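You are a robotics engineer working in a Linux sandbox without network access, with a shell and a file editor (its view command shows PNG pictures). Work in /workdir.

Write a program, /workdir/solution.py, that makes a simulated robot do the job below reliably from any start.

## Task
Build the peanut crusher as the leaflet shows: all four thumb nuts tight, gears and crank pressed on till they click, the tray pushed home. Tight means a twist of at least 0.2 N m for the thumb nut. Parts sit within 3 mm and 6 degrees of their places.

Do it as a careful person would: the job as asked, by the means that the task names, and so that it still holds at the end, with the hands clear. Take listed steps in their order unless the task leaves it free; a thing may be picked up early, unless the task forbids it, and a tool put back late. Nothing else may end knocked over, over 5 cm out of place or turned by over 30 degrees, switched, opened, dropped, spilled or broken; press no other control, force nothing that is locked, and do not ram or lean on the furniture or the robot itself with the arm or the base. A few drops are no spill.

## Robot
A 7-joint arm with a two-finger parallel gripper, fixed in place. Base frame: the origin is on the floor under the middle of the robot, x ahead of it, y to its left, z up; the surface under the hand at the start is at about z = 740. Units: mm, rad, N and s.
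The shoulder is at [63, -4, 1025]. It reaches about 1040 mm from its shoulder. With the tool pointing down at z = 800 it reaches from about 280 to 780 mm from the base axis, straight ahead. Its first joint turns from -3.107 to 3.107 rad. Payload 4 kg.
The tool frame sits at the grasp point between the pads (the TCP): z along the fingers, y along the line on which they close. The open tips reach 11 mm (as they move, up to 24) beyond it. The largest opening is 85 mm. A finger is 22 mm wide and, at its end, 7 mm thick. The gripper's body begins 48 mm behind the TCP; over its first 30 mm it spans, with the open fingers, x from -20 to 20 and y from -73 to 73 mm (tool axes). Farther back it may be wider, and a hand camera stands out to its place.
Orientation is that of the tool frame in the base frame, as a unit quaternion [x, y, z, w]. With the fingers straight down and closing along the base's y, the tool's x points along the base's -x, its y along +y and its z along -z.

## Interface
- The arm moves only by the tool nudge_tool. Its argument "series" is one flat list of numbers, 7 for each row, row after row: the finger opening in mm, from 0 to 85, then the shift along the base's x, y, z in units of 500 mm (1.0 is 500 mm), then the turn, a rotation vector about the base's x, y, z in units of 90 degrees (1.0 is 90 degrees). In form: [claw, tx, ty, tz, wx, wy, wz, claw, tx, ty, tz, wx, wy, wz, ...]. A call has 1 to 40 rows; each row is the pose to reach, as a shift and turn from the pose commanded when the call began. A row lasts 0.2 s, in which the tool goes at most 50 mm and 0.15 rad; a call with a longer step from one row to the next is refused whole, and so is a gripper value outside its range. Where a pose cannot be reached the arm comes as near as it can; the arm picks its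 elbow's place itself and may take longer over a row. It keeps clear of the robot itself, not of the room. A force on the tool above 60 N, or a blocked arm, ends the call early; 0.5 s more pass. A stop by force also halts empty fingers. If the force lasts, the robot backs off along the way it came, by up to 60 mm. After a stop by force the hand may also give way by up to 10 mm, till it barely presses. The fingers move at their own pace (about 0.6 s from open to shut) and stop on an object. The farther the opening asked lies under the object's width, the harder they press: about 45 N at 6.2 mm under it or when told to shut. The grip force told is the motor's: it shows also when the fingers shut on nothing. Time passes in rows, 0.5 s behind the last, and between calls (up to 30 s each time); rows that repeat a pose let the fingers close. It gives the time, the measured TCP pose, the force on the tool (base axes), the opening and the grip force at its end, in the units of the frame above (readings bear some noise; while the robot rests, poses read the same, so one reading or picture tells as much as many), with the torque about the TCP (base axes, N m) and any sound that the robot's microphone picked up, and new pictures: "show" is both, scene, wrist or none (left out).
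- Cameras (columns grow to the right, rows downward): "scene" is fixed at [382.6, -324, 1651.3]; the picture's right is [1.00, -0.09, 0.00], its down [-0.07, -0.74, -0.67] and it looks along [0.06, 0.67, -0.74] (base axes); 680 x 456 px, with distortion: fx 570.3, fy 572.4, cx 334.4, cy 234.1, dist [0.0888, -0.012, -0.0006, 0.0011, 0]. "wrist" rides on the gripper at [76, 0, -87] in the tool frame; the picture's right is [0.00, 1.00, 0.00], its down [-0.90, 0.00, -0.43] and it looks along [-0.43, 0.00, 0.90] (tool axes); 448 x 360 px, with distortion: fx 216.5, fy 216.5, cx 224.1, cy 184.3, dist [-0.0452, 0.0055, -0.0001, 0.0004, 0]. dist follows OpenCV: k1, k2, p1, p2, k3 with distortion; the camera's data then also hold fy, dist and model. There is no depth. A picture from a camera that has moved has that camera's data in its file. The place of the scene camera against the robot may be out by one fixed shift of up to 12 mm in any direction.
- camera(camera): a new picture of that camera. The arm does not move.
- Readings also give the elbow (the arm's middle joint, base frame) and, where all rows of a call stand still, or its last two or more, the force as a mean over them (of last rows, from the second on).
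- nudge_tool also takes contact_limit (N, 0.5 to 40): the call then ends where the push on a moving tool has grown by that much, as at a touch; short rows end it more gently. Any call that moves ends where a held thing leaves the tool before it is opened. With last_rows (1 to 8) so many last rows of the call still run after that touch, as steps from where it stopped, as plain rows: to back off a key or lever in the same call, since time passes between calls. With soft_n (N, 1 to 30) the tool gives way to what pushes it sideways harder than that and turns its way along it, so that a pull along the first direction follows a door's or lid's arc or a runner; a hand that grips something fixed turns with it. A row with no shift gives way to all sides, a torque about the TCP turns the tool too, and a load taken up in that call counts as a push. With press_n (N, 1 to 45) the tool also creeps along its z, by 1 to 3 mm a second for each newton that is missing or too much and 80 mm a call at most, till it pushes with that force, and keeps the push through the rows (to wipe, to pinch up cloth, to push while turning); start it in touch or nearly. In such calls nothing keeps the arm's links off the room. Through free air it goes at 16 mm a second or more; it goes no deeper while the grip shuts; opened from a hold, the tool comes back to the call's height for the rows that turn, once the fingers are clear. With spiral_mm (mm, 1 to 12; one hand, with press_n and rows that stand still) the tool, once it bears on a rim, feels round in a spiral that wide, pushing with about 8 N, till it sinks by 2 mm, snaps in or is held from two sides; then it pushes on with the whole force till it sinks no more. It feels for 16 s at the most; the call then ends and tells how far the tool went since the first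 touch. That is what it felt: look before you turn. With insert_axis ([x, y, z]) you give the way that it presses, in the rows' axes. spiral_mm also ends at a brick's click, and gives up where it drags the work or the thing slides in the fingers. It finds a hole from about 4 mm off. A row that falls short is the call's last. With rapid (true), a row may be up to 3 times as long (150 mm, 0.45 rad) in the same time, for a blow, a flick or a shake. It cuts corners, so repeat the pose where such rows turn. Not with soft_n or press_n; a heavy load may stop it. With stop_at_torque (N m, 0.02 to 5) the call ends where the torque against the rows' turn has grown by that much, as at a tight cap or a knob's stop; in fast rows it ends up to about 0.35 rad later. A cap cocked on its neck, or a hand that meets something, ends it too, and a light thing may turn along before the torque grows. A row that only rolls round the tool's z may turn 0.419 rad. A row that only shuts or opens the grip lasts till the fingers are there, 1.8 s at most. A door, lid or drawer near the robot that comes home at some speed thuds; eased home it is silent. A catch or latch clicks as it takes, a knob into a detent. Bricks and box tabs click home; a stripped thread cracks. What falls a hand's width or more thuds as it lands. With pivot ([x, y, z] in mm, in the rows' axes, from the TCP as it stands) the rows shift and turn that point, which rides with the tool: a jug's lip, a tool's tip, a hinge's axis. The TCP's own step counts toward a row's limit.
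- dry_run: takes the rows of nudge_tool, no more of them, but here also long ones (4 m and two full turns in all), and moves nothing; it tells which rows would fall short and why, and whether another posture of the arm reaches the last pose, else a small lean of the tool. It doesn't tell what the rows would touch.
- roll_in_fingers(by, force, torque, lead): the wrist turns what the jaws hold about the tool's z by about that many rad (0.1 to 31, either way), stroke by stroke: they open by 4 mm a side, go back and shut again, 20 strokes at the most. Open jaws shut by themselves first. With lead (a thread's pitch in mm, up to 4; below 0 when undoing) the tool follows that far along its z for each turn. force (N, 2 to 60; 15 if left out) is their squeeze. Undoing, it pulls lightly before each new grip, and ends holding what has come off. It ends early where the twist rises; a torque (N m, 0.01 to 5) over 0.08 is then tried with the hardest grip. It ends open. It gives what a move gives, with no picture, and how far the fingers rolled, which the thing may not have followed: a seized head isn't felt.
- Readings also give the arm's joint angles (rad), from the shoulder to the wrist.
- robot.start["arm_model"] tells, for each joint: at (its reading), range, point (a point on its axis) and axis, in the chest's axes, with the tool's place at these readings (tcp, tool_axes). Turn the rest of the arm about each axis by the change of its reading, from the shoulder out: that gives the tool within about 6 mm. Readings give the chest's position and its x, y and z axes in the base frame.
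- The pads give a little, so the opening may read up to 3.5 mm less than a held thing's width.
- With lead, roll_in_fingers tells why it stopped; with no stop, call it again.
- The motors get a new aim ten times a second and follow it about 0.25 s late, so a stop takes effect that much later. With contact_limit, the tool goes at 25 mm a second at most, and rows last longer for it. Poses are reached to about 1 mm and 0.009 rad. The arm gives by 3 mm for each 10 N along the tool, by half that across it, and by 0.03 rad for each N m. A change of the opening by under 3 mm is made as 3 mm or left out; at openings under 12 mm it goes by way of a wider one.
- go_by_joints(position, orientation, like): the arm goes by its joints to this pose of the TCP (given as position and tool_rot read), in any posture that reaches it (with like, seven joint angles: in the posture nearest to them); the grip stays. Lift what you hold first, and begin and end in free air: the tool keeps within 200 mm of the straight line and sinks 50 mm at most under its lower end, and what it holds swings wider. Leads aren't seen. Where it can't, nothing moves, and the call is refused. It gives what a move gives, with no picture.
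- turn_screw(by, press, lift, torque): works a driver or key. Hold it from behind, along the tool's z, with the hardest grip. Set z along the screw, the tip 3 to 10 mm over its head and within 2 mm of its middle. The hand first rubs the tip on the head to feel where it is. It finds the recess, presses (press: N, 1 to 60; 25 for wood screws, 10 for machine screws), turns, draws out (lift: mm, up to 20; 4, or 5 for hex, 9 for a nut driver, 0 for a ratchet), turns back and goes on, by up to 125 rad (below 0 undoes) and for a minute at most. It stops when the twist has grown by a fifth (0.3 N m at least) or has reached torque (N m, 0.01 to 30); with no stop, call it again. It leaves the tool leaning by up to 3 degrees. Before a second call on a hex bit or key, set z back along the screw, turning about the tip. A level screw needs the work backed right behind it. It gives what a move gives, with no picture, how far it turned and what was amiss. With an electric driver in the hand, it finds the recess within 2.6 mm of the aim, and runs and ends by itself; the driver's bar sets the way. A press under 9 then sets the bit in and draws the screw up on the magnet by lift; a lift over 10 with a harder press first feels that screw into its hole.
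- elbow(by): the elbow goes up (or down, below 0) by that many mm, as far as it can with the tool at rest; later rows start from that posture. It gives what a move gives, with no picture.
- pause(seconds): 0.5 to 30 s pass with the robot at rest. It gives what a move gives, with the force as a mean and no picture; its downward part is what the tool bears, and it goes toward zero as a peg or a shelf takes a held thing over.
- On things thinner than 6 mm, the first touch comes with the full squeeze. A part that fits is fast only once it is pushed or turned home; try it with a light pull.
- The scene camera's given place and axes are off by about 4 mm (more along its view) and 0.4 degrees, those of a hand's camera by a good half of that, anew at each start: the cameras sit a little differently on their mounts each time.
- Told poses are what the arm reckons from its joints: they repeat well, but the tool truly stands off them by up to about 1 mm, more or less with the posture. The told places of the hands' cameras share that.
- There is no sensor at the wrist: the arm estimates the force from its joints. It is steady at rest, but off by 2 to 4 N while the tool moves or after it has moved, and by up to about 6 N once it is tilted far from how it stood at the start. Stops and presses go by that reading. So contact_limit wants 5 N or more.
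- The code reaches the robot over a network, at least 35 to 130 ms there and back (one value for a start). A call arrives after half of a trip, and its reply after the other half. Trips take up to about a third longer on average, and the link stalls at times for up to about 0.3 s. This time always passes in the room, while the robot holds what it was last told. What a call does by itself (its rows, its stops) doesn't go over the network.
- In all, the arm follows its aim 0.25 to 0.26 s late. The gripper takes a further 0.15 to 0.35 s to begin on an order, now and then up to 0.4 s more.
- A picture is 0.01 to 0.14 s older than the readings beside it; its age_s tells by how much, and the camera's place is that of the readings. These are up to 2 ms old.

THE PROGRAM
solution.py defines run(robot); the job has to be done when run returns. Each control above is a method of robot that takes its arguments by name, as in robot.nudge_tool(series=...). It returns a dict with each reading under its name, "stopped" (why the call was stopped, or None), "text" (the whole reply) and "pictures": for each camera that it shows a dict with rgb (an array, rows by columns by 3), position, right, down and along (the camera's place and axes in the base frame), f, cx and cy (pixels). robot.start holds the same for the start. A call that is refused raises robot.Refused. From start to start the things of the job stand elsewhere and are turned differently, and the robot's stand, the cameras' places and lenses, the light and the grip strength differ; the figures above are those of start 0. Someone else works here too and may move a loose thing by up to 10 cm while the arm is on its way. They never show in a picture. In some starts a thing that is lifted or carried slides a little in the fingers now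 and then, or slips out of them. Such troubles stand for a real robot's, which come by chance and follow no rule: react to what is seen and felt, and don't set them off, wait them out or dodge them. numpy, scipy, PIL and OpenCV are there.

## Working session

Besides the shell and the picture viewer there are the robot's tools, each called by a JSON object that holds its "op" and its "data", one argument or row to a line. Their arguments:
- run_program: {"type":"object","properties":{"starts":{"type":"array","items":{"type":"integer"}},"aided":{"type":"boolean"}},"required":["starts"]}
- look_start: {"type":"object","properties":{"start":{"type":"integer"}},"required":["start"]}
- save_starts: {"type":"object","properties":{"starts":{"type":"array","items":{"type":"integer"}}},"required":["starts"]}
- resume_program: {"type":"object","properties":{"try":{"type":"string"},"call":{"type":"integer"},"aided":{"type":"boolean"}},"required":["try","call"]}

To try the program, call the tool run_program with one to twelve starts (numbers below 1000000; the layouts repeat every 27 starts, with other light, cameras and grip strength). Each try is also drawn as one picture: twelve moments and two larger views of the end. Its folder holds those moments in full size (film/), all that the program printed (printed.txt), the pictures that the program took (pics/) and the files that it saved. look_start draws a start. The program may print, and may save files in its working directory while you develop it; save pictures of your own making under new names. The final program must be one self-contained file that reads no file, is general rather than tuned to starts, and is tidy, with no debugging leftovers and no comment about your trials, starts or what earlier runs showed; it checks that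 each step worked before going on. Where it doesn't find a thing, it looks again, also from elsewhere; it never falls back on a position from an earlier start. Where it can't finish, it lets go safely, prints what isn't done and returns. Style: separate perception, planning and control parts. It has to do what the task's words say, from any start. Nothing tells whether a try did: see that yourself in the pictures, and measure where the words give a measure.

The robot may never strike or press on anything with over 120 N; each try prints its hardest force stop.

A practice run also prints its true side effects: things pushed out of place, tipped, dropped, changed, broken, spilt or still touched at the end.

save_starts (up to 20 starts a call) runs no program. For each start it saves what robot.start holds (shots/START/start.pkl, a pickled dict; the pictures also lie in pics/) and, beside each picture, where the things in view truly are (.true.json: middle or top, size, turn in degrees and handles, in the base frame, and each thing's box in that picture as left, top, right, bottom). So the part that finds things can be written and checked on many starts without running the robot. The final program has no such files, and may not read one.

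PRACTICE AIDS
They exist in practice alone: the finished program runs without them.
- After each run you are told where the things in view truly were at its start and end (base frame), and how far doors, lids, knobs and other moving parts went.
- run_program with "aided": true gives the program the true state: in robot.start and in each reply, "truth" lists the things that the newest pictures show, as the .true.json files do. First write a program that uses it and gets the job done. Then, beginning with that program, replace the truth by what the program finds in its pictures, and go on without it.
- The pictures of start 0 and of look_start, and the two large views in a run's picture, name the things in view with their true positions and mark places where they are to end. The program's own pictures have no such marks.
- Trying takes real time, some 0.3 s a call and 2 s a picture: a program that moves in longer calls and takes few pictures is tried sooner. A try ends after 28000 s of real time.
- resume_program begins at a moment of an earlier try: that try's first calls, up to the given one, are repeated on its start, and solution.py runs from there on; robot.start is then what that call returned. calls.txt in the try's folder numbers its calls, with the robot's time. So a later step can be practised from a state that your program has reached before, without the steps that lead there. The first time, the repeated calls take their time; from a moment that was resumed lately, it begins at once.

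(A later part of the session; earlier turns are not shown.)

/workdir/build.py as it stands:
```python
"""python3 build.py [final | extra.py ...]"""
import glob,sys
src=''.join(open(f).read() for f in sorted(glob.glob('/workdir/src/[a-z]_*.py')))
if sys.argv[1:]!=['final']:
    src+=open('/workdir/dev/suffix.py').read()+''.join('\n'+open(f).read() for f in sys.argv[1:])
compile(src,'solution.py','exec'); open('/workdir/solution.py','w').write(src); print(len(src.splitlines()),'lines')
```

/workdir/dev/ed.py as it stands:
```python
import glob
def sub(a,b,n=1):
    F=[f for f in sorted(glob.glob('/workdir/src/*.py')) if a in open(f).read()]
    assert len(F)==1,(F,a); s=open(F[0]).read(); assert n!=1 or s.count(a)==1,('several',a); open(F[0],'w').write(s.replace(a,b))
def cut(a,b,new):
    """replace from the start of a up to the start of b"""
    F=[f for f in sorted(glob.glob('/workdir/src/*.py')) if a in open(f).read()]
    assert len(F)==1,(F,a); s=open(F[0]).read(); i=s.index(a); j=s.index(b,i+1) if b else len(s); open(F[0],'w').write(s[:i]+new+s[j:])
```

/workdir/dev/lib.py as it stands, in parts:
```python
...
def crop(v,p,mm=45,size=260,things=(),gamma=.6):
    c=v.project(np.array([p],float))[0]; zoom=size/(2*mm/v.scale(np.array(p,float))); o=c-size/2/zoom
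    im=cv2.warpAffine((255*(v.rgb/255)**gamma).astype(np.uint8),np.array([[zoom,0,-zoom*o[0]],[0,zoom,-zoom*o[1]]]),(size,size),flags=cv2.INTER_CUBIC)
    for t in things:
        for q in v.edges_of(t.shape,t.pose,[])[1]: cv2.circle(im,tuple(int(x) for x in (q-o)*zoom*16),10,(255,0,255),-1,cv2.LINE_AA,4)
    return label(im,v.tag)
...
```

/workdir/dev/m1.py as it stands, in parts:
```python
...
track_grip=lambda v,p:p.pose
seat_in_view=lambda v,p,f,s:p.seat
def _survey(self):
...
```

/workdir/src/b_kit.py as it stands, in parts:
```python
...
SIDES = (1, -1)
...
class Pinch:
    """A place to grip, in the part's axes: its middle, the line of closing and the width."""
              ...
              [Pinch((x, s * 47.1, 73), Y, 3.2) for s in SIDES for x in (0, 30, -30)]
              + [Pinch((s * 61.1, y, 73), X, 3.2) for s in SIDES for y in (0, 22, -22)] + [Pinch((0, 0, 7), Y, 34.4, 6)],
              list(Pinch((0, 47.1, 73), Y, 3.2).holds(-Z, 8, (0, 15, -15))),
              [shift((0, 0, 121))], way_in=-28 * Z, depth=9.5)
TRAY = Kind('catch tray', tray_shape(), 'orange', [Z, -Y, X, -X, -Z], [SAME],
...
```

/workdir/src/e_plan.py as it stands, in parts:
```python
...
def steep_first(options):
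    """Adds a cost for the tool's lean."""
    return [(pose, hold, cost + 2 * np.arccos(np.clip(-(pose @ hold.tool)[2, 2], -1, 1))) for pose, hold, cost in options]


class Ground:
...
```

```bash
cd /workdir/dev; python3 - <<'EOF'
from ed import *
sub("""              + [Pinch((s * 61.1, y, 73), X, 3.2) for s in SIDES for y in (0, 22, -22)] + [Pinch((0, 0, 7), Y, 34.4, 6)],
""","""              + [Pinch((s * 61.1, y, 73), X, 3.2) for s in SIDES for y in (0, 22, -22)]
              + [Pinch((0, 0, 7), Y, 34.4, 6)],
""")
sub("""    return [(pose, hold, cost + 2 * np.arccos(np.clip(-(pose @ hold.tool)[2, 2], -1, 1))) for pose, hold, cost in options]
""","""    return [(pose, hold, cost + 2 * np.arccos(np.clip(-(pose @ hold.tool)[2, 2], -1, 1)))
            for pose, hold, cost in options]
""")
EOF
ls ../benches | tr '\n' ' '; (for s in 4 11 13 20; do timeout 270 python3 m1.py $s | tail -2; done) & (for s in 2 7 16 25; do timeout 270 python3 m1.py $s | tail -2; done); wait
```

```text
1.pkl 10.pkl 11.pkl 12.pkl 13.pkl 14.pkl 15.pkl 16.pkl 17.pkl 18.pkl 19.pkl 2.pkl 20.pkl 21.pkl 22.pkl 23.pkl 24.pkl 25.pkl 3.pkl 4.pkl 5.pkl 6.pkl 7.pkl 8.pkl 9.pkl The peanut crusher is built.
4 t 1125 calls 359 cpu 50 aside 1 drag 1 refused 0 short 0 {('rows', 'short black roller'): 4, ('rows', 'clamp bar'): 12, ('rows', 'frame'): 12, ('rows', 'small white gear'): 9, ('rows', 'long silver roller'): 9, ('rows', 'large blue gear'): 9}
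Not done: hopper, catch tray.
2 t 1292 calls 490 cpu 68 aside 2 drag 1 refused 0 short 0 {('rows', 'short black roller'): 4, ('rows', 'clamp bar'): 12, ('rows', 'frame'): 12, ('rows', 'small white gear'): 9, ('rows', 'large blue gear'): 9}
Not done: hopper, catch tray.
11 t 1296 calls 500 cpu 52 aside 2 drag 1 refused 0 short 0 {('rows', 'short black roller'): 4, ('rows', 'clamp bar'): 20, ('rows', 'frame'): 12, ('rows', 'large blue gear'): 9, ('rows', 'small white gear'): 9, ('rows', 'long silver roller'): 9}
Not done: hopper, catch tray.
7 t 1300 calls 521 cpu 65 aside 2 drag 1 refused 0 short 0 {('rows', 'short black roller'): 4, ('rows', 'clamp bar'): 12, ('rows', 'frame'): 12, ('rows', 'large blue gear'): 9, ('rows', 'small white gear'): 9}
Not done: hopper, catch tray.
13 t 1332 calls 514 cpu 46 aside 4 drag 1 refused 0 short 0 {('rows', 'short black roller'): 4, ('rows', 'clamp bar'): 16, ('rows', 'frame'): 12, ('rows', 'small white gear'): 9, ('rows', 'large blue gear'): 9}
The peanut crusher is built.
16 t 1110 calls 351 cpu 37 aside 1 drag 1 refused 0 short 0 {('rows', 'short black roller'): 4, ('rows', 'clamp bar'): 12, ('rows', 'frame'): 12, ('rows', 'large blue gear'): 9, ('rows', 'long silver roller'): 9, ('rows', 'small white gear'): 9}
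Not done: hopper, catch tray.
25 t 1279 calls 470 cpu 21 aside 3 drag 0 refused 0 short 0 {('rows', 'short black roller'): 4, ('rows', 'clamp bar'): 12, ('rows', 'frame'): 12, ('rows', 'long silver roller'): 9, ('rows', 'small white gear'): 9, ('rows', 'large blue gear'): 9}
The peanut crusher is built.
20 t 1215 calls 428 cpu 62 aside 4 drag 1 refused 0 short 0 {('rows', 'short black roller'): 4, ('rows', 'clamp bar'): 12, ('rows', 'frame'): 12, ('rows', 'large blue gear'): 9, ('rows', 'small white gear'): 9}
```

```bash
cd /tmp/mock/2; grep -n -i -E "Setback|Trying|Stopped|Impasse|sit right" log.txt | head -8 | cut -c1-200; cd /workdir/dev; sed -i 's/^seat_in_view=lambda v,p,f,s:p.seat/seat_in_view=lambda v,p,f,s:p.seat; hangs_askew=lambda v,p:False/' m1.py; grep -n hangs m1.py suffix.py | cut -c1-160
```

```text
527:  ! aim Setback the hopper does not sit right in the fingers
528: ! insert Setback the hopper does not sit right in the fingers
529:! fit Setback the hopper does not sit right in the fingers
550:  ! aim Setback the hopper does not sit right in the fingers
551: ! insert Setback the hopper does not sit right in the fingers
552:! fit Setback the hopper does not sit right in the fingers
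573:  ! aim Setback the hopper does not sit right in the fingers
574: ! insert Setback the hopper does not sit right in the fingers
m1.py:7:seat_in_view=lambda v,p,f,s:p.seat; hangs_askew=lambda v,p:False
```

```bash
cd /workdir/dev; (for s in 11 13 1 5; do timeout 270 python3 m1.py $s | tail -2 | cut -c1-110; done) & (for s in 2 7 25 9; do timeout 270 python3 m1.py $s | tail -2| cut -c1-110; done); wait; cd /workdir; python3 build.py final; awk 'length>120' solution.py | wc -l; rm -rf cands/src_037; cp -r src cands/src_037; tail -12 solution.py
```

```text
The peanut crusher is built.
11 t 1175 calls 395 cpu 46 aside 3 drag 1 refused 0 short 0 {('rows', 'short black roller'): 4, ('rows', 'clam
The peanut crusher is built.
2 t 1143 calls 373 cpu 60 aside 2 drag 1 refused 0 short 0 {('rows', 'short black roller'): 4, ('rows', 'clamp
The peanut crusher is built.
13 t 1169 calls 399 cpu 36 aside 4 drag 1 refused 0 short 0 {('rows', 'short black roller'): 4, ('rows', 'clam
The peanut crusher is built.
1 t 1179 calls 403 cpu 35 aside 4 drag 1 refused 0 short 0 {('rows', 'short black roller'): 4, ('rows', 'clamp
The peanut crusher is built.
7 t 1153 calls 386 cpu 58 aside 2 drag 1 refused 0 short 0 {('rows', 'short black roller'): 4, ('rows', 'clamp
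The peanut crusher is built.
25 t 1147 calls 367 cpu 14 aside 4 drag 0 refused 0 short 0 {('rows', 'short black roller'): 4, ('rows', 'clam
The peanut crusher is built.
5 t 1105 calls 342 cpu 47 aside 0 drag 1 refused 0 short 0 {('rows', 'short black roller'): 4, ('rows', 'clamp
The peanut crusher is built.
9 t 1184 calls 405 cpu 48 aside 4 drag 1 refused 0 short 0 {('rows', 'short black roller'): 4, ('rows', 'clamp
2189 lines
0
        self.arm.move(within_reach(shift(max(TABLE + 280 - self.arm.tool[2, 3], 0) * Z) @ self.arm.tool))


def run(robot):
    builder = Builder(robot)
    try:
        builder.build()
    except (Impasse, robot.Refused) as reason:
        print(f'Stopped: {reason}.')
    builder.retire()
    left = ', '.join(kind.name for kind in STEPS if kind not in builder.done)
    print(f'Not done: {left}.' if left else 'The peanut crusher is built.')
```

{"op": "run_program", "data": {
  "starts": [173,174,175,176,177,178,179,180,181,182,183,184]
}}

```text
start 173: the program ran to its end; ended at 1515 s after 409 calls; force stops 0; side effects: none; picture: runs/037_start173/film.png
truly, at the start (base frame, mm): crusher frame middle [464.0, -97.0, 805.0], turned -177.0 degrees; bearing block middle [470.0, 75.0, 752.0], turned 171.0 degrees; bearing block middle [509.0, 23.0, 752.0], turned 113.0 degrees; bearing block middle [644.0, 434.0, 752.0], turned 64.0 degrees; bearing block middle [548.0, 172.0, 752.0], turned -82.0 degrees; long silver roller middle [380.0, 193.0, 765.0], turned 173.0 degrees; short black roller middle [452.0, 193.0, 765.0], turned 173.0 degrees; clamp bar middle [373.0, 345.0, 751.0], turned 93.0 degrees; clamp bar middle [519.0, 338.0, 751.0], turned -136.0 degrees; hopper middle [440.0, -340.0, 780.0],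 turned -109.0 degrees; catch tray middle [623.0, 46.0, 760.0], turned 1.0 degrees; thumb nut middle [638.0, 239.0, 747.0], turned -11.0 degrees; thumb nut middle [717.0, 142.0, 747.0], turned -81.0 degrees; thumb nut middle [507.0, 443.0, 747.0], turned 99.0 degrees; thumb nut middle [301.0, 196.0, 747.0], turned -52.0 degrees; small white gear middle [519.0, 73.0, 746.0], turned 161.0 degrees
truly, at the end (base frame, mm): crusher frame middle [574.0, -145.0, 805.0], turned -166.0 degrees; bearing block middle [520.0, -139.0, 840.0], turned 14.0 degrees; bearing block middle [618.0, -115.0, 840.0], turned 14.0 degrees; long silver roller middle [554.0, -131.0, 841.0], turned 104.0 degrees; short black roller middle [572.0, -165.0, 841.0], turned 104.0 degrees; clamp bar middle [526.0, -156.0, 863.0], turned 14.0 degrees; clamp bar middle [623.0, -132.0, 863.0], turned -166.0 degrees; hopper middle [575.0, -145.0, 901.0], turned 14.0 degrees; catch tray middle [571.0, -136.0, 772.0], turned -166.0 degrees; thumb nut middle [537.0, -204.0, 871.0], turned -71.0 degrees; thumb nut middle [634.0, -180.0, 871.0], turned -127.0 degrees; thumb nut middle [514.0, -110.0, 871.0], turned 10.0 degrees; thumb nut middle [611.0, -87.0, 871.0], turned -124.0 degrees; small white gear middle [501.0, -144.0, 841.0], turned -76.0 degrees; large blue gear middle [511.0, -180.0, 841.0], turned 104.0 degrees; crank middle [467.0, -152.0, 813.0], turned 101.0 degrees
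The peanut crusher is built.

start 174: the program ran to its end; ended at 1482 s after 423 calls; force stops 0; side effects: none; picture: runs/037_start174/film.png
truly, at the start (base frame, mm): crusher frame middle [618.0, 143.0, 805.0], turned -42.0 degrees; bearing block middle [252.0, 229.0, 752.0], turned 139.0 degrees; bearing block middle [438.0, 493.0, 752.0], turned 65.0 degrees; bearing block middle [235.0, 322.0, 752.0], turned -48.0 degrees; bearing block middle [344.0, 162.0, 752.0], turned -29.0 degrees; long silver roller middle [415.0, 199.0, 765.0], turned -130.0 degrees; short black roller middle [454.0, 260.0, 765.0], turned -130.0 degrees; clamp bar middle [517.0, 309.0, 751.0], turned -155.0 degrees; clamp bar middle [655.0, 302.0, 751.0], turned 21.0 degrees; hopper middle [783.0, -191.0, 780.0], turned 77.0 degrees; catch tray middle [783.0, 51.0, 760.0], turned 123.0 degrees; thumb nut middle [439.0, 377.0, 747.0], turned 23.0 degrees; thumb nut middle [297.0, 498.0, 747.0], turned -110.0 degrees; thumb nut middle [351.0, 467.0, 747.0], turned 15.0 degrees; thumb nut middle [505.0, 425.0, 747.0], turned -76.0 degrees; small white gear middle [652.0, -36.0, 746.0], turned -137.0 degrees
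truly, at the end (base frame, mm): crusher frame middle [626.0, 146.0, 805.0], turned -114.0 degrees; bearing block middle [630.0, 200.0, 840.0], turned 66.0 degrees; bearing block middle [588.0, 108.0, 840.0], turned -114.0 degrees; long silver roller middle [602.0, 140.0, 841.0], turned 156.0 degrees; short black roller middle [641.0, 132.0, 841.0], turned 156.0 degrees; clamp bar middle [605.0, 100.0, 863.0], turned -114.0 degrees; clamp bar middle [647.0, 192.0, 863.0], turned 66.0 degrees; hopper middle [626.0, 146.0, 901.0], turned 66.0 degrees; catch tray middle [618.0, 150.0, 772.0], turned -114.0 degrees; thumb nut middle [562.0, 120.0, 871.0], turned -32.0 degrees; thumb nut middle [602.0, 211.0, 871.0], turned -167.0 degrees; thumb nut middle [690.0, 172.0, 871.0], turned -42.0 degrees; thumb nut middle [649.0, 81.0, 871.0], turned -131.0 degrees; small white gear middle [580.0, 90.0, 841.0], turned -24.0 degrees; large blue gear middle [615.0, 75.0, 841.0], turned -24.0 degrees; crank middle [565.0, 58.0, 813.0], turned 155.0 degrees
The peanut crusher is built.

start 175: the program ran to its end; ended at 1573 s after 461 calls; force stops 0; side effects: none; picture: runs/037_start175/film.png
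truly, at the start (base frame, mm): crusher frame middle [447.0, 254.0, 805.0], turned -46.0 degrees; bearing block middle [558.0, 410.0, 752.0], turned -58.0 degrees; bearing block middle [378.0, 153.0, 752.0], turned -23.0 degrees; bearing block middle [132.0, 567.0, 752.0], turned 178.0 degrees; bearing block middle [286.0, 384.0, 752.0], turned 114.0 degrees; long silver roller middle [373.0, 452.0, 765.0], turned -139.0 degrees; short black roller middle [422.0, 505.0, 765.0], turned -139.0 degrees; clamp bar middle [217.0, 463.0, 751.0], turned 59.0 degrees; clamp bar middle [288.0, 743.0, 751.0], turned 25.0 degrees; hopper middle [750.0, 169.0, 780.0], turned 145.0 degrees; catch tray middle [551.0, 95.0, 760.0], turned -43.0 degrees; thumb nut middle [362.0, 655.0, 747.0], turned -81.0 degrees; thumb nut middle [269.0, 534.0, 747.0], turned -104.0 degrees; thumb nut middle [397.0, 691.0, 747.0], turned 34.0 degrees; thumb nut middle [522.0, 484.0, 747.0], turned -32.0 degrees; small white gear middle [590.0, 327.0, 746.0], turned -82.0 degrees
truly, at the end (base frame, mm): crusher frame middle [479.0, 280.0, 805.0], turned -95.0 degrees; bearing block middle [457.0, 231.0, 840.0], turned -95.0 degrees; bearing block middle [465.0, 331.0, 840.0], turned 85.0 degrees; long silver roller middle [459.0, 266.0, 841.0], turned 175.0 degrees; short black roller middle [497.0, 272.0, 841.0], turned 175.0 degrees; clamp bar middle [474.0, 229.0, 863.0], turned -95.0 degrees; clamp bar middle [483.0, 330.0, 863.0], turned -94.0 degrees; hopper middle [479.0, 280.0, 901.0], turned 85.0 degrees; catch tray middle [470.0, 279.0, 772.0], turned -95.0 degrees; thumb nut middle [531.0, 326.0, 871.0], turned -133.0 degrees; thumb nut middle [523.0, 226.0, 871.0], turned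 -167.0 degrees; thumb nut middle [435.0, 333.0, 871.0], turned -17.0 degrees; thumb nut middle [427.0, 234.0, 871.0], turned -88.0 degrees; small white gear middle [455.0, 212.0, 841.0], turned 175.0 degrees; large blue gear middle [492.0, 209.0, 841.0], turned 175.0 degrees; crank middle [452.0, 177.0, 813.0], turned 174.0 degrees
Trying again: the bearing block was missed.
The peanut crusher is built.

start 176: the program ran to its end; ended at 1504 s after 439 calls; force stops 0; side effects: none; picture: runs/037_start176/film.png
truly, at the start (base frame, mm): crusher frame middle [677.0, 198.0, 805.0], turned 109.0 degrees; bearing block middle [431.0, 149.0, 752.0], turned 41.0 degrees; bearing block middle [445.0, 424.0, 752.0], turned -9.0 degrees; bearing block middle [545.0, 20.0, 752.0], turned 22.0 degrees; bearing block middle [224.0, 333.0, 752.0], turned -128.0 degrees; long silver roller middle [371.0, 250.0, 765.0], turned -154.0 degrees; short black roller middle [431.0, 289.0, 765.0], turned -154.0 degrees; clamp bar middle [531.0, 334.0, 751.0], turned 54.0 degrees; clamp bar middle [581.0, 382.0, 751.0], turned -134.0 degrees; hopper middle [910.0, -100.0, 780.0], turned 44.0 degrees; catch tray middle [818.0, 60.0, 760.0], turned 153.0 degrees; thumb nut middle [512.0, 137.0, 747.0], turned 178.0 degrees; thumb nut middle [345.0, 397.0, 747.0], turned -143.0 degrees; thumb nut middle [256.0, 384.0, 747.0], turned -99.0 degrees; thumb nut middle [229.0, 442.0, 747.0], turned 175.0 degrees; small white gear middle [560.0, 90.0, 746.0], turned 86.0 degrees
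truly, at the end (base frame, mm): crusher frame middle [634.0, 185.0, 805.0], turned -131.0 degrees; bearing block middle [587.0, 159.0, 840.0], turned 49.0 degrees; bearing block middle [615.0, 135.0, 840.0], turned 49.0 degrees; bearing block middle [653.0, 235.0, 840.0], turned -131.0 degrees; long silver roller middle [610.0, 186.0, 841.0], turned 139.0 degrees; short black roller middle [644.0, 168.0, 841.0], turned 139.0 degrees; clamp bar middle [601.0, 148.0, 863.0], turned 49.0 degrees; clamp bar middle [667.0, 224.0, 863.0], turned -131.0 degrees; hopper middle [635.0, 186.0, 901.0], turned -131.0 degrees; catch tray middle [626.0, 190.0, 772.0], turned -131.0 degrees; thumb nut middle [630.0, 254.0, 871.0], turned -173.0 degrees; thumb nut middle [637.0, 116.0, 871.0], turned 146.0 degrees; thumb nut middle [703.0, 191.0, 871.0], turned -152.0 degrees; thumb nut middle [565.0, 179.0, 871.0], turned 111.0 degrees; small white gear middle [574.0, 144.0, 841.0], turned 139.0 degrees; large blue gear middle [602.0, 120.0, 841.0], turned 139.0 degrees
The peanut crusher is built.

start 177: the program ran to its end; ended at 1509 s after 441 calls; force stops 0; side effects: none; picture: runs/037_start177/film.png
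truly, at the start (base frame, mm): crusher frame middle [533.0, -80.0, 805.0], turned -90.0 degrees; bearing block middle [416.0, -97.0, 752.0], turned 90.0 degrees; bearing block middle [382.0, 186.0, 752.0], turned 46.0 degrees; bearing block middle [649.0, 25.0, 752.0], turned -37.0 degrees; bearing block middle [609.0, 311.0, 752.0], turned -9.0 degrees; long silver roller middle [457.0, 125.0, 765.0], turned 176.0 degrees; short black roller middle [530.0, 128.0, 765.0], turned 176.0 degrees; clamp bar middle [623.0, 193.0, 751.0], turned -150.0 degrees; clamp bar middle [413.0, 270.0, 751.0], turned -110.0 degrees; hopper middle [369.0, -186.0, 780.0], turned -91.0 degrees; catch tray middle [557.0, -256.0, 760.0], turned 81.0 degrees; thumb nut middle [495.0, 403.0, 747.0], turned 80.0 degrees; thumb nut middle [539.0, 313.0, 747.0], turned -112.0 degrees; thumb nut middle [745.0, 191.0, 747.0], turned -174.0 degrees; thumb nut middle [636.0, 402.0, 747.0], turned -113.0 degrees; small white gear middle [672.0, -138.0, 746.0], turned 59.0 degrees
truly, at the end (base frame, mm): crusher frame middle [574.0, -84.0, 805.0], turned -138.0 degrees; bearing block middle [600.0, -37.0, 840.0], turned -138.0 degrees; bearing block middle [525.0, -104.0, 840.0], turned -138.0 degrees; long silver roller middle [551.0, -81.0, 841.0], turned 132.0 degrees; short black roller middle [582.0, -103.0, 841.0], turned 132.0 degrees; clamp bar middle [611.0, -50.0, 863.0], turned -138.0 degrees; clamp bar middle [537.0, -117.0, 863.0], turned -138.0 degrees; hopper middle [575.0, -85.0, 901.0], turned -138.0 degrees; catch tray middle [568.0, -78.0, 772.0], turned -138.0 degrees; thumb nut middle [505.0, -82.0, 871.0], turned 1.0 degrees; thumb nut middle [569.0, -153.0, 871.0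], turned -174.0 degrees; thumb nut middle [579.0, -15.0, 871.0], turned 163.0 degrees; small white gear middle [510.0, -117.0, 841.0], turned 132.0 degrees; large blue gear middle [535.0, -145.0, 841.0], turned 132.0 degrees; crank middle [484.0, -141.0, 813.0], turned 129.0 degrees; roller rest middle [494.0, 138.0, 746.0], turned -94.0 degrees
Trying again: a part slipped out of the fingers.
The peanut crusher is built.

start 178: the program ran to its end; ended at 1538 s after 455 calls; force stops 0; side effects: none; picture: runs/037_start178/film.png
truly, at the start (base frame, mm): crusher frame middle [402.0, 301.0, 805.0], turned -54.0 degrees; bearing block middle [109.0, 500.0, 752.0], turned -149.0 degrees; bearing block middle [580.0, 254.0, 752.0], turned -130.0 degrees; bearing block middle [133.0, 417.0, 752.0], turned -149.0 degrees; bearing block middle [58.0, 564.0, 752.0], turned 58.0 degrees; long silver roller middle [223.0, 454.0, 765.0], turned -130.0 degrees; short black roller middle [262.0, 515.0, 765.0], turned -130.0 degrees; clamp bar middle [285.0, 723.0, 751.0], turned -111.0 degrees; clamp bar middle [395.0, 471.0, 751.0], turned 41.0 degrees; hopper middle [665.0, 40.0, 780.0], turned -146.0 degrees; catch tray middle [757.0, 166.0, 760.0], turned -144.0 degrees; thumb nut middle [130.0, 562.0, 747.0], turned -28.0 degrees; thumb nut middle [364.0, 628.0, 747.0], turned -29.0 degrees; thumb nut middle [156.0, 321.0, 747.0], turned 79.0 degrees; thumb nut middle [88.0, 386.0, 747.0], turned -94.0 degrees; small white gear middle [372.0, 104.0, 746.0], turned -69.0 degrees
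truly, at the end (base frame, mm): crusher frame middle [398.0, 293.0, 805.0], turned -97.0 degrees; bearing block middle [373.0, 246.0, 840.0], turned 83.0 degrees; bearing block middle [385.0, 345.0, 840.0], turned -97.0 degrees; long silver roller middle [377.0, 280.0, 841.0], turned 173.0 degrees; short black roller middle [416.0, 284.0, 841.0], turned 173.0 degrees; clamp bar middle [404.0, 343.0, 863.0], turned -96.0 degrees; clamp bar middle [391.0, 243.0, 863.0], turned 83.0 degrees; hopper middle [398.0, 294.0, 901.0], turned -97.0 degrees; catch tray middle [389.0, 294.0, 772.0], turned -97.0 degrees; thumb nut middle [440.0, 238.0, 871.0], turned -93.0 degrees; thumb nut middle [451.0, 337.0, 871.0], turned -69.0 degrees; thumb nut middle [356.0, 348.0, 871.0], turned 33.0 degrees; thumb nut middle [344.0, 249.0, 871.0], turned -159.0 degrees; small white gear middle [371.0, 226.0, 841.0], turned -7.0 degrees; large blue gear middle [408.0, 222.0, 841.0], turned 173.0 degrees; crank middle [366.0, 191.0, 813.0], turned 172.0 degrees
Trying again: a part slipped out of the fingers.
The peanut crusher is built.

start 179: the program ran to its end; ended at 1475 s after 431 calls; force stops 0; side effects: none; picture: runs/037_start179/film.png
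truly, at the start (base frame, mm): crusher frame middle [574.0, 175.0, 805.0], turned -50.0 degrees; bearing block middle [594.0, 325.0, 752.0], turned 151.0 degrees; bearing block middle [337.0, 536.0, 752.0], turned 7.0 degrees; bearing block middle [444.0, 29.0, 752.0], turned -36.0 degrees; bearing block middle [409.0, 498.0, 752.0], turned 88.0 degrees; long silver roller middle [348.0, 244.0, 765.0], turned -150.0 degrees; short black roller middle [407.0, 288.0, 765.0], turned -150.0 degrees; clamp bar middle [422.0, 688.0, 751.0], turned 121.0 degrees; clamp bar middle [483.0, 422.0, 751.0], turned -16.0 degrees; hopper middle [951.0, 70.0, 780.0], turned 122.0 degrees; catch tray middle [665.0, 23.0, 760.0], turned 154.0 degrees; thumb nut middle [229.0, 500.0, 747.0], turned -157.0 degrees; thumb nut middle [224.0, 288.0, 747.0], turned 163.0 degrees; thumb nut middle [364.0, 458.0, 747.0], turned 86.0 degrees; thumb nut middle [215.0, 356.0, 747.0], turned -159.0 degrees; small white gear middle [588.0, -80.0, 746.0], turned 82.0 degrees
truly, at the end (base frame, mm): crusher frame middle [580.0, 209.0, 805.0], turned -97.0 degrees; bearing block middle [567.0, 261.0, 840.0], turned -97.0 degrees; bearing block middle [555.0, 161.0, 840.0], turned -97.0 degrees; long silver roller middle [559.0, 196.0, 841.0], turned 173.0 degrees; short black roller middle [598.0, 200.0, 841.0], turned 173.0 degrees; clamp bar middle [585.0, 259.0, 863.0], turned 83.0 degrees; clamp bar middle [574.0, 159.0, 863.0], turned -97.0 degrees; hopper middle [580.0, 209.0, 901.0], turned 83.0 degrees; catch tray middle [571.0, 211.0, 772.0], turned -97.0 degrees; thumb nut middle [526.0, 165.0, 871.0], turned 124.0 degrees; thumb nut middle [538.0, 264.0, 871.0], turned 100.0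 degrees; thumb nut middle [621.0, 153.0, 871.0], turned 34.0 degrees; thumb nut middle [633.0, 253.0, 871.0], turned 146.0 degrees; small white gear middle [553.0, 142.0, 841.0], turned 173.0 degrees; large blue gear middle [590.0, 137.0, 841.0], turned 173.0 degrees; crank middle [548.0, 107.0, 813.0], turned 172.0 degrees
The peanut crusher is built.

start 180: the program ran to its end; ended at 1438 s after 410 calls; force stops 0; side effects: none; picture: runs/037_start180/film.png
truly, at the start (base frame, mm): crusher frame middle [483.0, -330.0, 805.0], turned -90.0 degrees; bearing block middle [500.0, 19.0, 752.0], turned 114.0 degrees; bearing block middle [358.0, -85.0, 752.0], turned 118.0 degrees; bearing block middle [652.0, 66.0, 752.0], turned -104.0 degrees; bearing block middle [341.0, -369.0, 752.0], turned -159.0 degrees; long silver roller middle [440.0, -122.0, 765.0], turned 178.0 degrees; short black roller middle [512.0, -116.0, 765.0], turned 178.0 degrees; clamp bar middle [589.0, -205.0, 751.0], turned 1.0 degrees; clamp bar middle [636.0, -260.0, 751.0], turned 178.0 degrees; hopper middle [567.0, -658.0, 780.0], turned -13.0 degrees; catch tray middle [597.0, -509.0, 760.0], turned -106.0 degrees; thumb nut middle [350.0, 42.0, 747.0], turned -15.0 degrees; thumb nut middle [604.0, -98.0, 747.0], turned -56.0 degrees; thumb nut middle [415.0, -7.0, 747.0], turned -64.0 degrees; thumb nut middle [560.0, 122.0, 747.0], turned 96.0 degrees; small white gear middle [358.0, -447.0, 746.0], turned 120.0 degrees
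truly, at the end (base frame, mm): crusher frame middle [487.0, -369.0, 805.0], turned -161.0 degrees; bearing block middle [528.0, -334.0, 840.0], turned 19.0 degrees; bearing block middle [433.0, -368.0, 840.0], turned -161.0 degrees; long silver roller middle [466.0, -356.0, 841.0], turned 109.0 degrees; short black roller middle [487.0, -389.0, 841.0], turned 109.0 degrees; clamp bar middle [439.0, -385.0, 863.0], turned 19.0 degrees; clamp bar middle [534.0, -352.0, 863.0], turned -161.0 degrees; hopper middle [487.0, -370.0, 901.0], turned 19.0 degrees; catch tray middle [483.0, -360.0, 772.0], turned -161.0 degrees; thumb nut middle [518.0, -307.0, 871.0], turned -74.0 degrees; thumb nut middle [455.0, -431.0, 871.0], turned -113.0 degrees; thumb nut middle [550.0, -398.0, 871.0], turned -123.0 degrees; thumb nut middle [423.0, -340.0, 871.0], turned 10.0 degrees; small white gear middle [414.0, -374.0, 841.0], turned -71.0 degrees; large blue gear middle [427.0, -410.0, 841.0], turned 109.0 degrees; crank middle [381.0, -385.0, 813.0], turned 108.0 degrees
The peanut crusher is built.

start 181: the program ran to its end; ended at 1420 s after 387 calls; force stops 0; side effects: none; picture: runs/037_start181/film.png
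truly, at the start (base frame, mm): crusher frame middle [614.0, 228.0, 805.0], turned -138.0 degrees; bearing block middle [420.0, 486.0, 752.0], turned 56.0 degrees; bearing block middle [663.0, 97.0, 752.0], turned -163.0 degrees; bearing block middle [550.0, 6.0, 752.0], turned 130.0 degrees; bearing block middle [151.0, 367.0, 752.0], turned -139.0 degrees; long silver roller middle [329.0, 168.0, 765.0], turned -135.0 degrees; short black roller middle [374.0, 225.0, 765.0], turned -135.0 degrees; clamp bar middle [471.0, 406.0, 751.0], turned -5.0 degrees; clamp bar middle [631.0, 380.0, 751.0], turned -140.0 degrees; hopper middle [803.0, -113.0, 780.0], turned 140.0 degrees; catch tray middle [743.0, 38.0, 760.0], turned -48.0 degrees; thumb nut middle [297.0, 479.0, 747.0], turned -143.0 degrees; thumb nut middle [507.0, 497.0, 747.0], turned 99.0 degrees; thumb nut middle [315.0, 321.0, 747.0], turned 12.0 degrees; thumb nut middle [300.0, 375.0, 747.0], turned -114.0 degrees; small white gear middle [492.0, 296.0, 746.0], turned -41.0 degrees
truly, at the end (base frame, mm): crusher frame middle [597.0, 229.0, 805.0], turned -128.0 degrees; bearing block middle [552.0, 201.0, 840.0], turned 52.0 degrees; bearing block middle [614.0, 280.0, 840.0], turned -128.0 degrees; long silver roller middle [573.0, 229.0, 841.0], turned 142.0 degrees; short black roller middle [608.0, 212.0, 841.0], turned 141.0 degrees; clamp bar middle [567.0, 190.0, 863.0], turned 52.0 degrees; clamp bar middle [629.0, 268.0, 863.0], turned -129.0 degrees; hopper middle [598.0, 230.0, 901.0], turned -128.0 degrees; catch tray middle [591.0, 235.0, 772.0], turned -129.0 degrees; thumb nut middle [529.0, 220.0, 871.0], turned 168.0 degrees; thumb nut middle [604.0, 160.0, 871.0], turned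 44.0 degrees; thumb nut middle [591.0, 298.0, 871.0], turned -36.0 degrees; thumb nut middle [666.0, 239.0, 871.0], turned -174.0 degrees; small white gear middle [540.0, 186.0, 841.0], turned -38.0 degrees; large blue gear middle [569.0, 163.0, 841.0], turned 142.0 degrees; crank middle [518.0, 158.0, 813.0], turned 141.0 degrees
Trying again: the crank is not where it was.
The peanut crusher is built.

start 182: the program ran to its end; ended at 1734 s after 530 calls; force stops 0; side effects: none; picture: runs/037_start182/film.png
truly, at the start (base frame, mm): crusher frame middle [635.0, 177.0, 805.0], turned -49.0 degrees; bearing block middle [454.0, 28.0, 752.0], turned 64.0 degrees; bearing block middle [336.0, 413.0, 752.0], turned 106.0 degrees; bearing block middle [155.0, 332.0, 752.0], turned -138.0 degrees; bearing block middle [516.0, 365.0, 752.0], turned -126.0 degrees; long silver roller middle [412.0, 242.0, 765.0], turned -135.0 degrees; short black roller middle [457.0, 299.0, 765.0], turned -135.0 degrees; clamp bar middle [549.0, 259.0, 751.0], turned -45.0 degrees; clamp bar middle [521.0, 543.0, 751.0], turned -141.0 degrees; hopper middle [945.0, 58.0, 780.0], turned -146.0 degrees; catch tray middle [752.0, 8.0, 760.0], turned -139.0 degrees; thumb nut middle [454.0, 123.0, 747.0], turned 102.0 degrees; thumb nut middle [308.0, 263.0, 747.0], turned -122.0 degrees; thumb nut middle [363.0, 182.0, 747.0], turned -148.0 degrees; thumb nut middle [365.0, 539.0, 747.0], turned 120.0 degrees; small white gear middle [542.0, -31.0, 746.0], turned -86.0 degrees
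truly, at the end (base frame, mm): crusher frame middle [637.0, 177.0, 805.0], turned -112.0 degrees; bearing block middle [638.0, 231.0, 840.0], turned -112.0 degrees; bearing block middle [601.0, 137.0, 840.0], turned 68.0 degrees; long silver roller middle [614.0, 170.0, 841.0], turned 158.0 degrees; short black roller middle [652.0, 164.0, 841.0], turned 158.0 degrees; clamp bar middle [617.0, 131.0, 863.0], turned -112.0 degrees; clamp bar middle [656.0, 223.0, 863.0], turned -112.0 degrees; hopper middle [637.0, 177.0, 901.0], turned -112.0 degrees; catch tray middle [628.0, 180.0, 772.0], turned -112.0 degrees; thumb nut middle [574.0, 148.0, 871.0], turned 60.0 degrees; thumb nut middle [700.0, 206.0, 871.0], turned -162.0 degrees; thumb nut middle [611.0, 241.0, 871.0], turned -177.0 degrees; thumb nut middle [663.0, 113.0, 871.0], turned 50.0 degrees; small white gear middle [594.0, 119.0, 841.0], turned 158.0 degrees; large blue gear middle [629.0, 105.0, 841.0], turned 158.0 degrees; crank middle [580.0, 87.0, 813.0], turned 156.0 degrees
Trying again: the bearing block is not where it was.
Trying again: a part slipped out of the fingers.
Trying again: a part slipped out of the fingers.
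The peanut crusher is built.

start 183: the program ran to its end; ended at 1416 s after 409 calls; force stops 0; side effects: none; picture: runs/037_start183/film.png
truly, at the start (base frame, mm): crusher frame middle [558.0, 177.0, 805.0], turned -53.0 degrees; bearing block middle [671.0, 248.0, 752.0], turned 57.0 degrees; bearing block middle [314.0, 276.0, 752.0], turned -176.0 degrees; bearing block middle [446.0, 94.0, 752.0], turned 56.0 degrees; bearing block middle [163.0, 408.0, 752.0], turned -122.0 degrees; long silver roller middle [384.0, 334.0, 765.0], turned -116.0 degrees; short black roller middle [408.0, 403.0, 765.0], turned -116.0 degrees; clamp bar middle [540.0, 394.0, 751.0], turned -48.0 degrees; clamp bar middle [484.0, 607.0, 751.0], turned -119.0 degrees; hopper middle [801.0, -95.0, 780.0], turned 121.0 degrees; catch tray middle [731.0, 53.0, 760.0], turned 138.0 degrees; thumb nut middle [340.0, 195.0, 747.0], turned 132.0 degrees; thumb nut middle [273.0, 209.0, 747.0], turned -134.0 degrees; thumb nut middle [276.0, 452.0, 747.0], turned -106.0 degrees; thumb nut middle [411.0, 552.0, 747.0], turned 120.0 degrees; small white gear middle [643.0, -18.0, 746.0], turned 164.0 degrees
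truly, at the end (base frame, mm): crusher frame middle [545.0, 201.0, 805.0], turned -107.0 degrees; bearing block middle [542.0, 254.0, 840.0], turned 73.0 degrees; bearing block middle [512.0, 158.0, 840.0], turned 73.0 degrees; long silver roller middle [522.0, 192.0, 841.0], turned 163.0 degrees; short black roller middle [561.0, 189.0, 841.0], turned 163.0 degrees; clamp bar middle [530.0, 153.0, 863.0], turned -107.0 degrees; clamp bar middle [559.0, 248.0, 863.0], turned -107.0 degrees; hopper middle [545.0, 201.0, 901.0], turned -107.0 degrees; catch tray middle [536.0, 203.0, 772.0], turned -107.0 degrees; thumb nut middle [606.0, 234.0, 871.0], turned 97.0 degrees; thumb nut middle [514.0, 263.0, 871.0], turned -172.0 degrees; thumb nut middle [484.0, 167.0, 871.0], turned -174.0 degrees; thumb nut middle [576.0, 139.0, 871.0], turned 55.0 degrees; small white gear middle [506.0, 139.0, 841.0], turned -17.0 degrees; large blue gear middle [543.0, 128.0, 841.0], turned 163.0 degrees; crank middle [496.0, 106.0, 813.0], turned 69.0 degrees
The peanut crusher is built.

start 184: the program ran to its end; ended at 1542 s after 436 calls; force stops 0; side effects: none; picture: runs/037_start184/film.png
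truly, at the start (base frame, mm): crusher frame middle [688.0, 202.0, 805.0], turned -81.0 degrees; bearing block middle [636.0, -56.0, 752.0], turned 100.0 degrees; bearing block middle [378.0, 153.0, 752.0], turned -22.0 degrees; bearing block middle [667.0, 6.0, 752.0], turned 62.0 degrees; bearing block middle [471.0, 438.0, 752.0], turned 125.0 degrees; long silver roller middle [382.0, 270.0, 765.0], turned -160.0 degrees; short black roller middle [447.0, 303.0, 765.0], turned -160.0 degrees; clamp bar middle [331.0, 558.0, 751.0], turned -180.0 degrees; clamp bar middle [601.0, 377.0, 751.0], turned 125.0 degrees; hopper middle [1015.0, 10.0, 780.0], turned -150.0 degrees; catch tray middle [863.0, 89.0, 760.0], turned -47.0 degrees; thumb nut middle [516.0, 410.0, 747.0], turned -107.0 degrees; thumb nut middle [320.0, 405.0, 747.0], turned -15.0 degrees; thumb nut middle [434.0, 649.0, 747.0], turned 53.0 degrees; thumb nut middle [248.0, 386.0, 747.0], turned 131.0 degrees; small white gear middle [553.0, 119.0, 746.0], turned -103.0 degrees
truly, at the end (base frame, mm): crusher frame middle [635.0, 206.0, 805.0], turned -129.0 degrees; bearing block middle [652.0, 256.0, 840.0], turned 51.0 degrees; bearing block middle [589.0, 178.0, 840.0], turned 51.0 degrees; long silver roller middle [611.0, 205.0, 841.0], turned 141.0 degrees; short black roller middle [645.0, 189.0, 841.0], turned 141.0 degrees; clamp bar middle [603.0, 167.0, 863.0], turned 51.0 degrees; clamp bar middle [666.0, 245.0, 863.0], turned 51.0 degrees; hopper middle [635.0, 206.0, 901.0], turned -129.0 degrees; catch tray middle [627.0, 210.0, 772.0], turned -129.0 degrees; thumb nut middle [641.0, 137.0, 871.0], turned -148.0 degrees; thumb nut middle [566.0, 197.0, 871.0], turned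 -84.0 degrees; thumb nut middle [629.0, 275.0, 871.0], turned -5.0 degrees; thumb nut middle [704.0, 215.0, 871.0], turned 75.0 degrees; small white gear middle [577.0, 163.0, 841.0], turned -39.0 degrees; large blue gear middle [606.0, 140.0, 841.0], turned 141.0 degrees; crank middle [554.0, 136.0, 813.0], turned 139.0 degrees
Trying again: the bearing block is not where it was.
The peanut crusher is built.
```

```bash
cd /workdir/runs; ls 037_start173 037_start173/film | head -40; cat 037_start183/printed.txt; grep -c . 037_start183/calls.txt; tail -5 037_start183/calls.txt | cut -c1-250
```

```text
037_start173:
calls.txt
film
film.png
pics
printed.txt
solution.py

037_start173/film:
00_0s.png
01_26s.png
02_87s.png
03_141s.png
04_178s.png
05_223s.png
06_313s.png
07_389s.png
08_678s.png
09_957s.png
10_1366s.png
11_1515s.png
The peanut crusher is built.
409
405 1408.5 s nudge_tool
406 1410.7 s nudge_tool
407 1412.3 s nudge_tool
408 1412.3 s camera
409 1415.7 s nudge_tool
```

View /workdir/runs/037_start183/film.png

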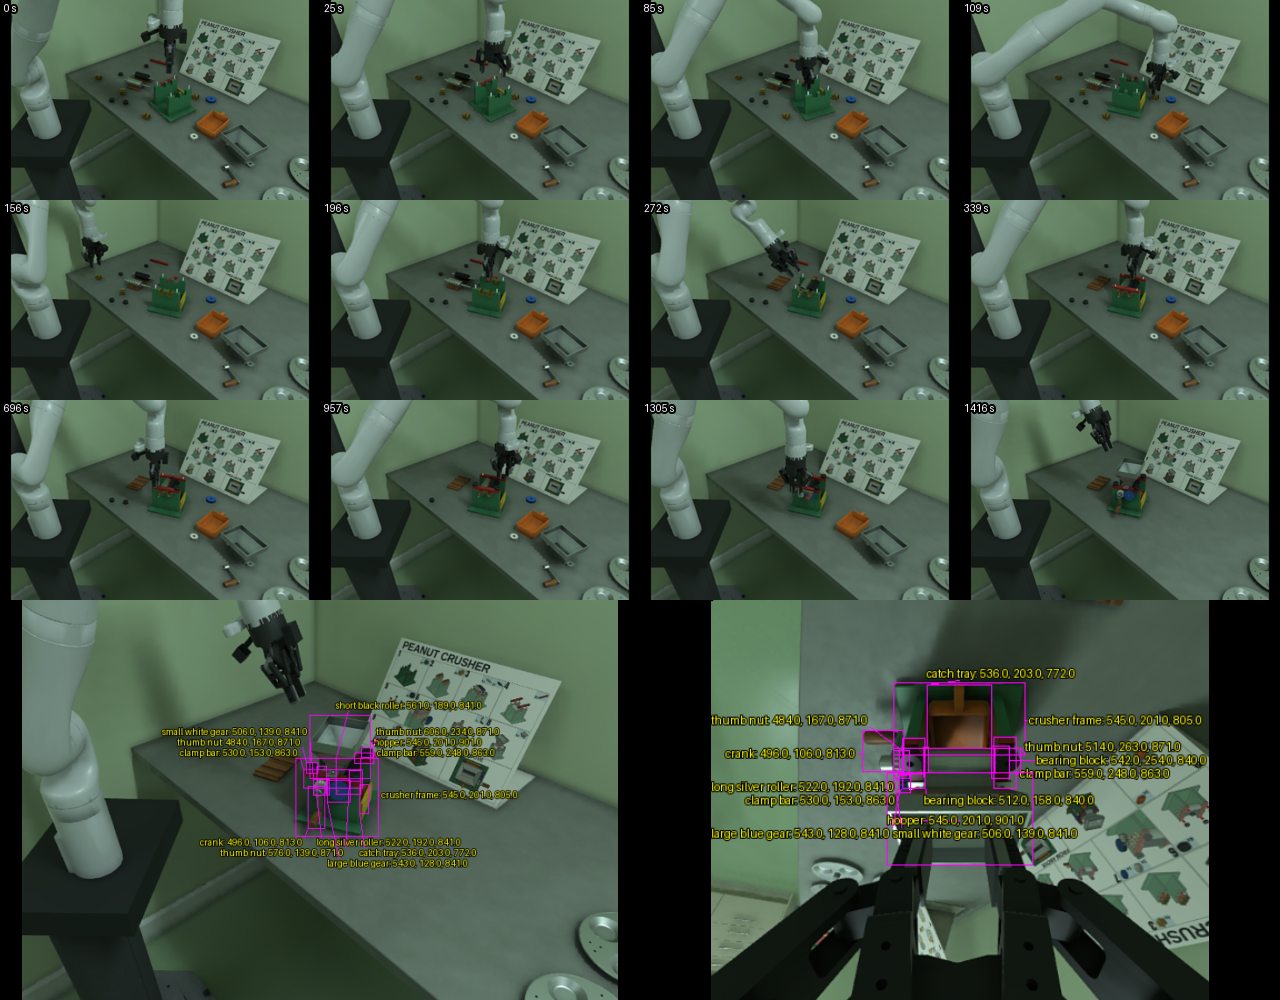

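```bash
cd /workdir/dev; cat > chk.py <<'EOF'
import numpy as np,sys
N={'b':[(s*50.5,t*18.7,840) for s in(1,-1) for t in(1,-1)],'s':[(16.5,-18.7,841)],'k':[(8,18.7,841)],'r':[(50.5,0,863),(-50.5,0,863)],
 'h':[(0,0,901)],'t':[(0,-9,772)],'n':[(s*50.5,t*48,871) for s in(1,-1) for t in(1,-1)],'w':[(71.5,-18.7,841)],'g':[(71.5,18.7,841)],'c':[(106,-18.7,813)]}
for line in open(sys.argv[1]):
    s,*items=line.strip().split(';'); f=[float(v) for v in items[0].split()]
    a=np.radians(f[2]); R=np.array([[np.cos(a),np.sin(a)],[-np.sin(a),np.cos(a)]]); out=[]; worst=0
    for it in items[1:]:
        k,*v=it.split(); v=np.array(v,float); p=np.r_[R@(v[:2]-f[:2]),v[2]]
        d=min((p-n for n in np.array(N[k])),key=np.linalg.norm); worst=max(worst,np.linalg.norm(d))
        if k in 'htwgc': out.append('%s(%.1f %.1f %.0f)'%(k,*d))
    print(s,'worst %.1f'%worst,' '.join(out))
EOF
cat > /tmp/e37.txt <<'EOF'
173;574 -145 -166;b 520 -139 840;b 618 -115 840;s 554 -131 841;k 572 -165 841;r 526 -156 863;r 623 -132 863;h 575 -145 901;t 571 -136 772;n 537 -204 871;n 634 -180 871;n 514 -110 871;n 611 -87 871;w 501 -144 841;g 511 -180 841;c 467 -152 813
174;626 146 -114;b 630 200 840;b 588 108 840;s 602 140 841;k 641 132 841;r 605 100 863;r 647 192 863;h 626 146 901;t 618 150 772;n 562 120 871;n 602 211 871;n 690 172 871;n 649 81 871;w 580 90 841;g 615 75 841;c 565 58 813
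175;479 280 -95;b 457 231 840;b 465 331 840;s 459 266 841;k 497 272 841;r 474 229 863;r 483 330 863;h 479 280 901;t 470 279 772;n 531 326 871;n 523 226 871;n 435 333 871;n 427 234 871;w 455 212 841;g 492 209 841;c 452 177 813
176;634 185 -131;b 587 159 840;b 615 135 840;b 653 235 840;s 610 186 841;k 644 168 841;r 601 148 863;r 667 224 863;h 635 186 901;t 626 190 772;n 630 254 871;n 637 116 871;n 703 191 871;n 565 179 871;w 574 144 841;g 602 120 841
177;574 -84 -138;b 600 -37 840;b 525 -104 840;s 551 -81 841;k 582 -103 841;r 611 -50 863;r 537 -117 863;h 575 -85 901;t 568 -78 772;n 505 -82 871;n 569 -153 871;n 579 -15 871;w 510 -117 841;g 535 -145 841;c 484 -141 813
178;398 293 -97;b 373 246 840;b 385 345 840;s 377 280 841;k 416 284 841;r 404 343 863;r 391 243 863;h 398 294 901;t 389 294 772;n 440 238 871;n 451 337 871;n 356 348 871;n 344 249 871;w 371 226 841;g 408 222 841;c 366 191 813
179;580 209 -97;b 567 261 840;b 555 161 840;s 559 196 841;k 598 200 841;r 585 259 863;r 574 159 863;h 580 209 901;t 571 211 772;n 526 165 871;n 538 264 871;n 621 153 871;n 633 253 871;w 553 142 841;g 590 137 841;c 548 107 813
180;487 -369 -161;b 528 -334 840;b 433 -368 840;s 466 -356 841;k 487 -389 841;r 439 -385 863;r 534 -352 863;h 487 -370 901;t 483 -360 772;n 518 -307 871;n 455 -431 871;n 550 -398 871;n 423 -340 871;w 414 -374 841;g 427 -410 841;c 381 -385 813
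181;614 228 -138
181;597 229 -128;b 552 201 840;b 614 280 840;s 573 229 841;k 608 212 841;r 567 190 863;r 629 268 863;h 598 230 901;t 591 235 772;n 529 220 871;n 604 160 871;n 591 298 871;n 666 239 871;w 540 186 841;g 569 163 841;c 518 158 813
182;637 177 -112;b 638 231 840;b 601 137 840;s 614 170 841;k 652 164 841;r 617 131 863;r 656 223 863;h 637 177 901;t 628 180 772;n 574 148 871;n 700 206 871;n 611 241 871;n 663 113 871;w 594 119 841;g 629 105 841;c 580 87 813
183;545 201 -107;b 542 254 840;b 512 158 840;s 522 192 841;k 561 189 841;r 530 153 863;r 559 248 863;h 545 201 901;t 536 203 772;n 606 234 871;n 514 263 871;n 484 167 871;n 576 139 871;w 506 139 841;g 543 128 841;c 496 106 813
184;635 206 -129;b 652 256 840;b 589 178 840;s 611 205 841;k 645 189 841;r 603 167 863;r 666 245 863;h 635 206 901;t 627 210 772;n 641 137 871;n 566 197 871;n 629 275 871;n 704 215 871;w 577 163 841;g 606 140 841;c 554 136 813
EOF
sed -i '/^181;614/d' /tmp/e37.txt; python3 chk.py /tmp/e37.txt
python3 - <<'EOF'
from PIL import Image
import glob
ims=[]
for s in range(173,185):
    f=sorted(glob.glob(f'/workdir/runs/037_start{s}/film/*.png'))[-1]; im=Image.open(f); ims.append(im)
print(ims[0].size)
import os; print(sorted(os.listdir('/workdir/runs/037_start176/pics'))[-6:])
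EOF
```

```text
173 worst 1.9 h(-1.0 0.2 0) t(0.7 -0.5 0) w(-0.9 0.1 0) g(-1.9 0.0 0) c(-0.5 -0.4 0)
174 worst 2.2 h(0.0 0.0 0) t(-0.4 0.1 0) w(-1.6 -0.5 0) g(-2.2 0.1 0) c(-0.8 -1.2 0)
175 worst 2.0 h(0.0 0.0 0) t(1.8 0.1 0) w(-1.7 0.7 0) g(-1.9 0.4 0) c(-1.0 0.8 0)
176 worst 1.7 h(-1.4 0.1 0) t(1.5 -0.3 0) w(-1.2 0.3 0) g(-1.4 -0.2 0)
177 worst 1.9 h(-0.1 1.4 0) t(0.4 0.5 0) w(-1.9 0.4 0) g(-1.7 0.5 0) c(-1.0 0.8 0)
178 worst 2.3 h(-1.0 -0.1 0) t(0.1 -0.1 0) w(-1.7 0.1 0) g(-2.2 -0.1 0) c(-0.9 -0.6 0)
179 worst 1.7 h(0.0 0.0 0) t(-0.9 -0.2 0) w(-1.7 0.1 0) g(-1.3 0.0 0) c(-0.9 -0.6 0)
180 worst 1.5 h(0.3 0.9 0) t(0.9 -0.8 0) w(-0.8 -0.3 0) g(-1.4 0.5 0) c(-0.6 -0.7 0)
181 worst 2.5 h(-1.4 0.2 0) t(-1.0 0.6 0) w(-2.5 0.3 0) g(-2.3 -0.1 0) c(-1.4 0.2 0)
182 worst 1.9 h(0.0 0.0 0) t(0.6 -0.5 0) w(-1.6 0.6 0) g(-1.7 0.9 0) c(-1.2 -0.4 0)
183 worst 1.5 h(0.0 0.0 0) t(0.7 -0.2 0) w(-0.8 -0.5 0) g(-1.1 0.7 0) c(-0.8 -0.4 0)
184 worst 2.0 h(0.0 0.0 0) t(1.9 0.3 0) w(-1.6 0.7 0) g(-2.0 0.3 0) c(-0.6 -0.2 0)
(640, 400)
['471_wrist.json', '471_wrist.png', '479_wrist.json', '479_wrist.png', '485_wrist.json', '485_wrist.png']
```

```bash
cd /workdir/runs; python3 - <<'EOF'
from PIL import Image, ImageDraw
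import glob, numpy as np, cv2
W=Image.new('RGB',(1440,1140))
for i,s in enumerate(range(173,185)):
    f=sorted(glob.glob(f'037_start{s}/film/*.png'))[-1]; im=Image.open(f).convert('RGB')
    a=np.asarray(im).astype(np.float32); g=a/np.median(a.reshape(-1,3),axis=0)
    r=((g[...,0]>1.9*g[...,1])&(g[...,0]>1.9*g[...,2])&(a[...,0]>45)).astype(np.float32); r=cv2.GaussianBlur(r,(0,0),18)
    y,x=np.unravel_index(r.argmax(),r.shape)
    c=im.crop((x-72,y-66,x+72,y+86)).resize((360,380),Image.LANCZOS); c=Image.fromarray((255*(np.asarray(c)/255)**0.7).astype(np.uint8)); ImageDraw.Draw(c).text((4,4),str(s),fill='yellow'); W.paste(c,(i%4*360,i//4*380))
W.save('/tmp/ends37.png')
EOF
```

```text
(no output)
```

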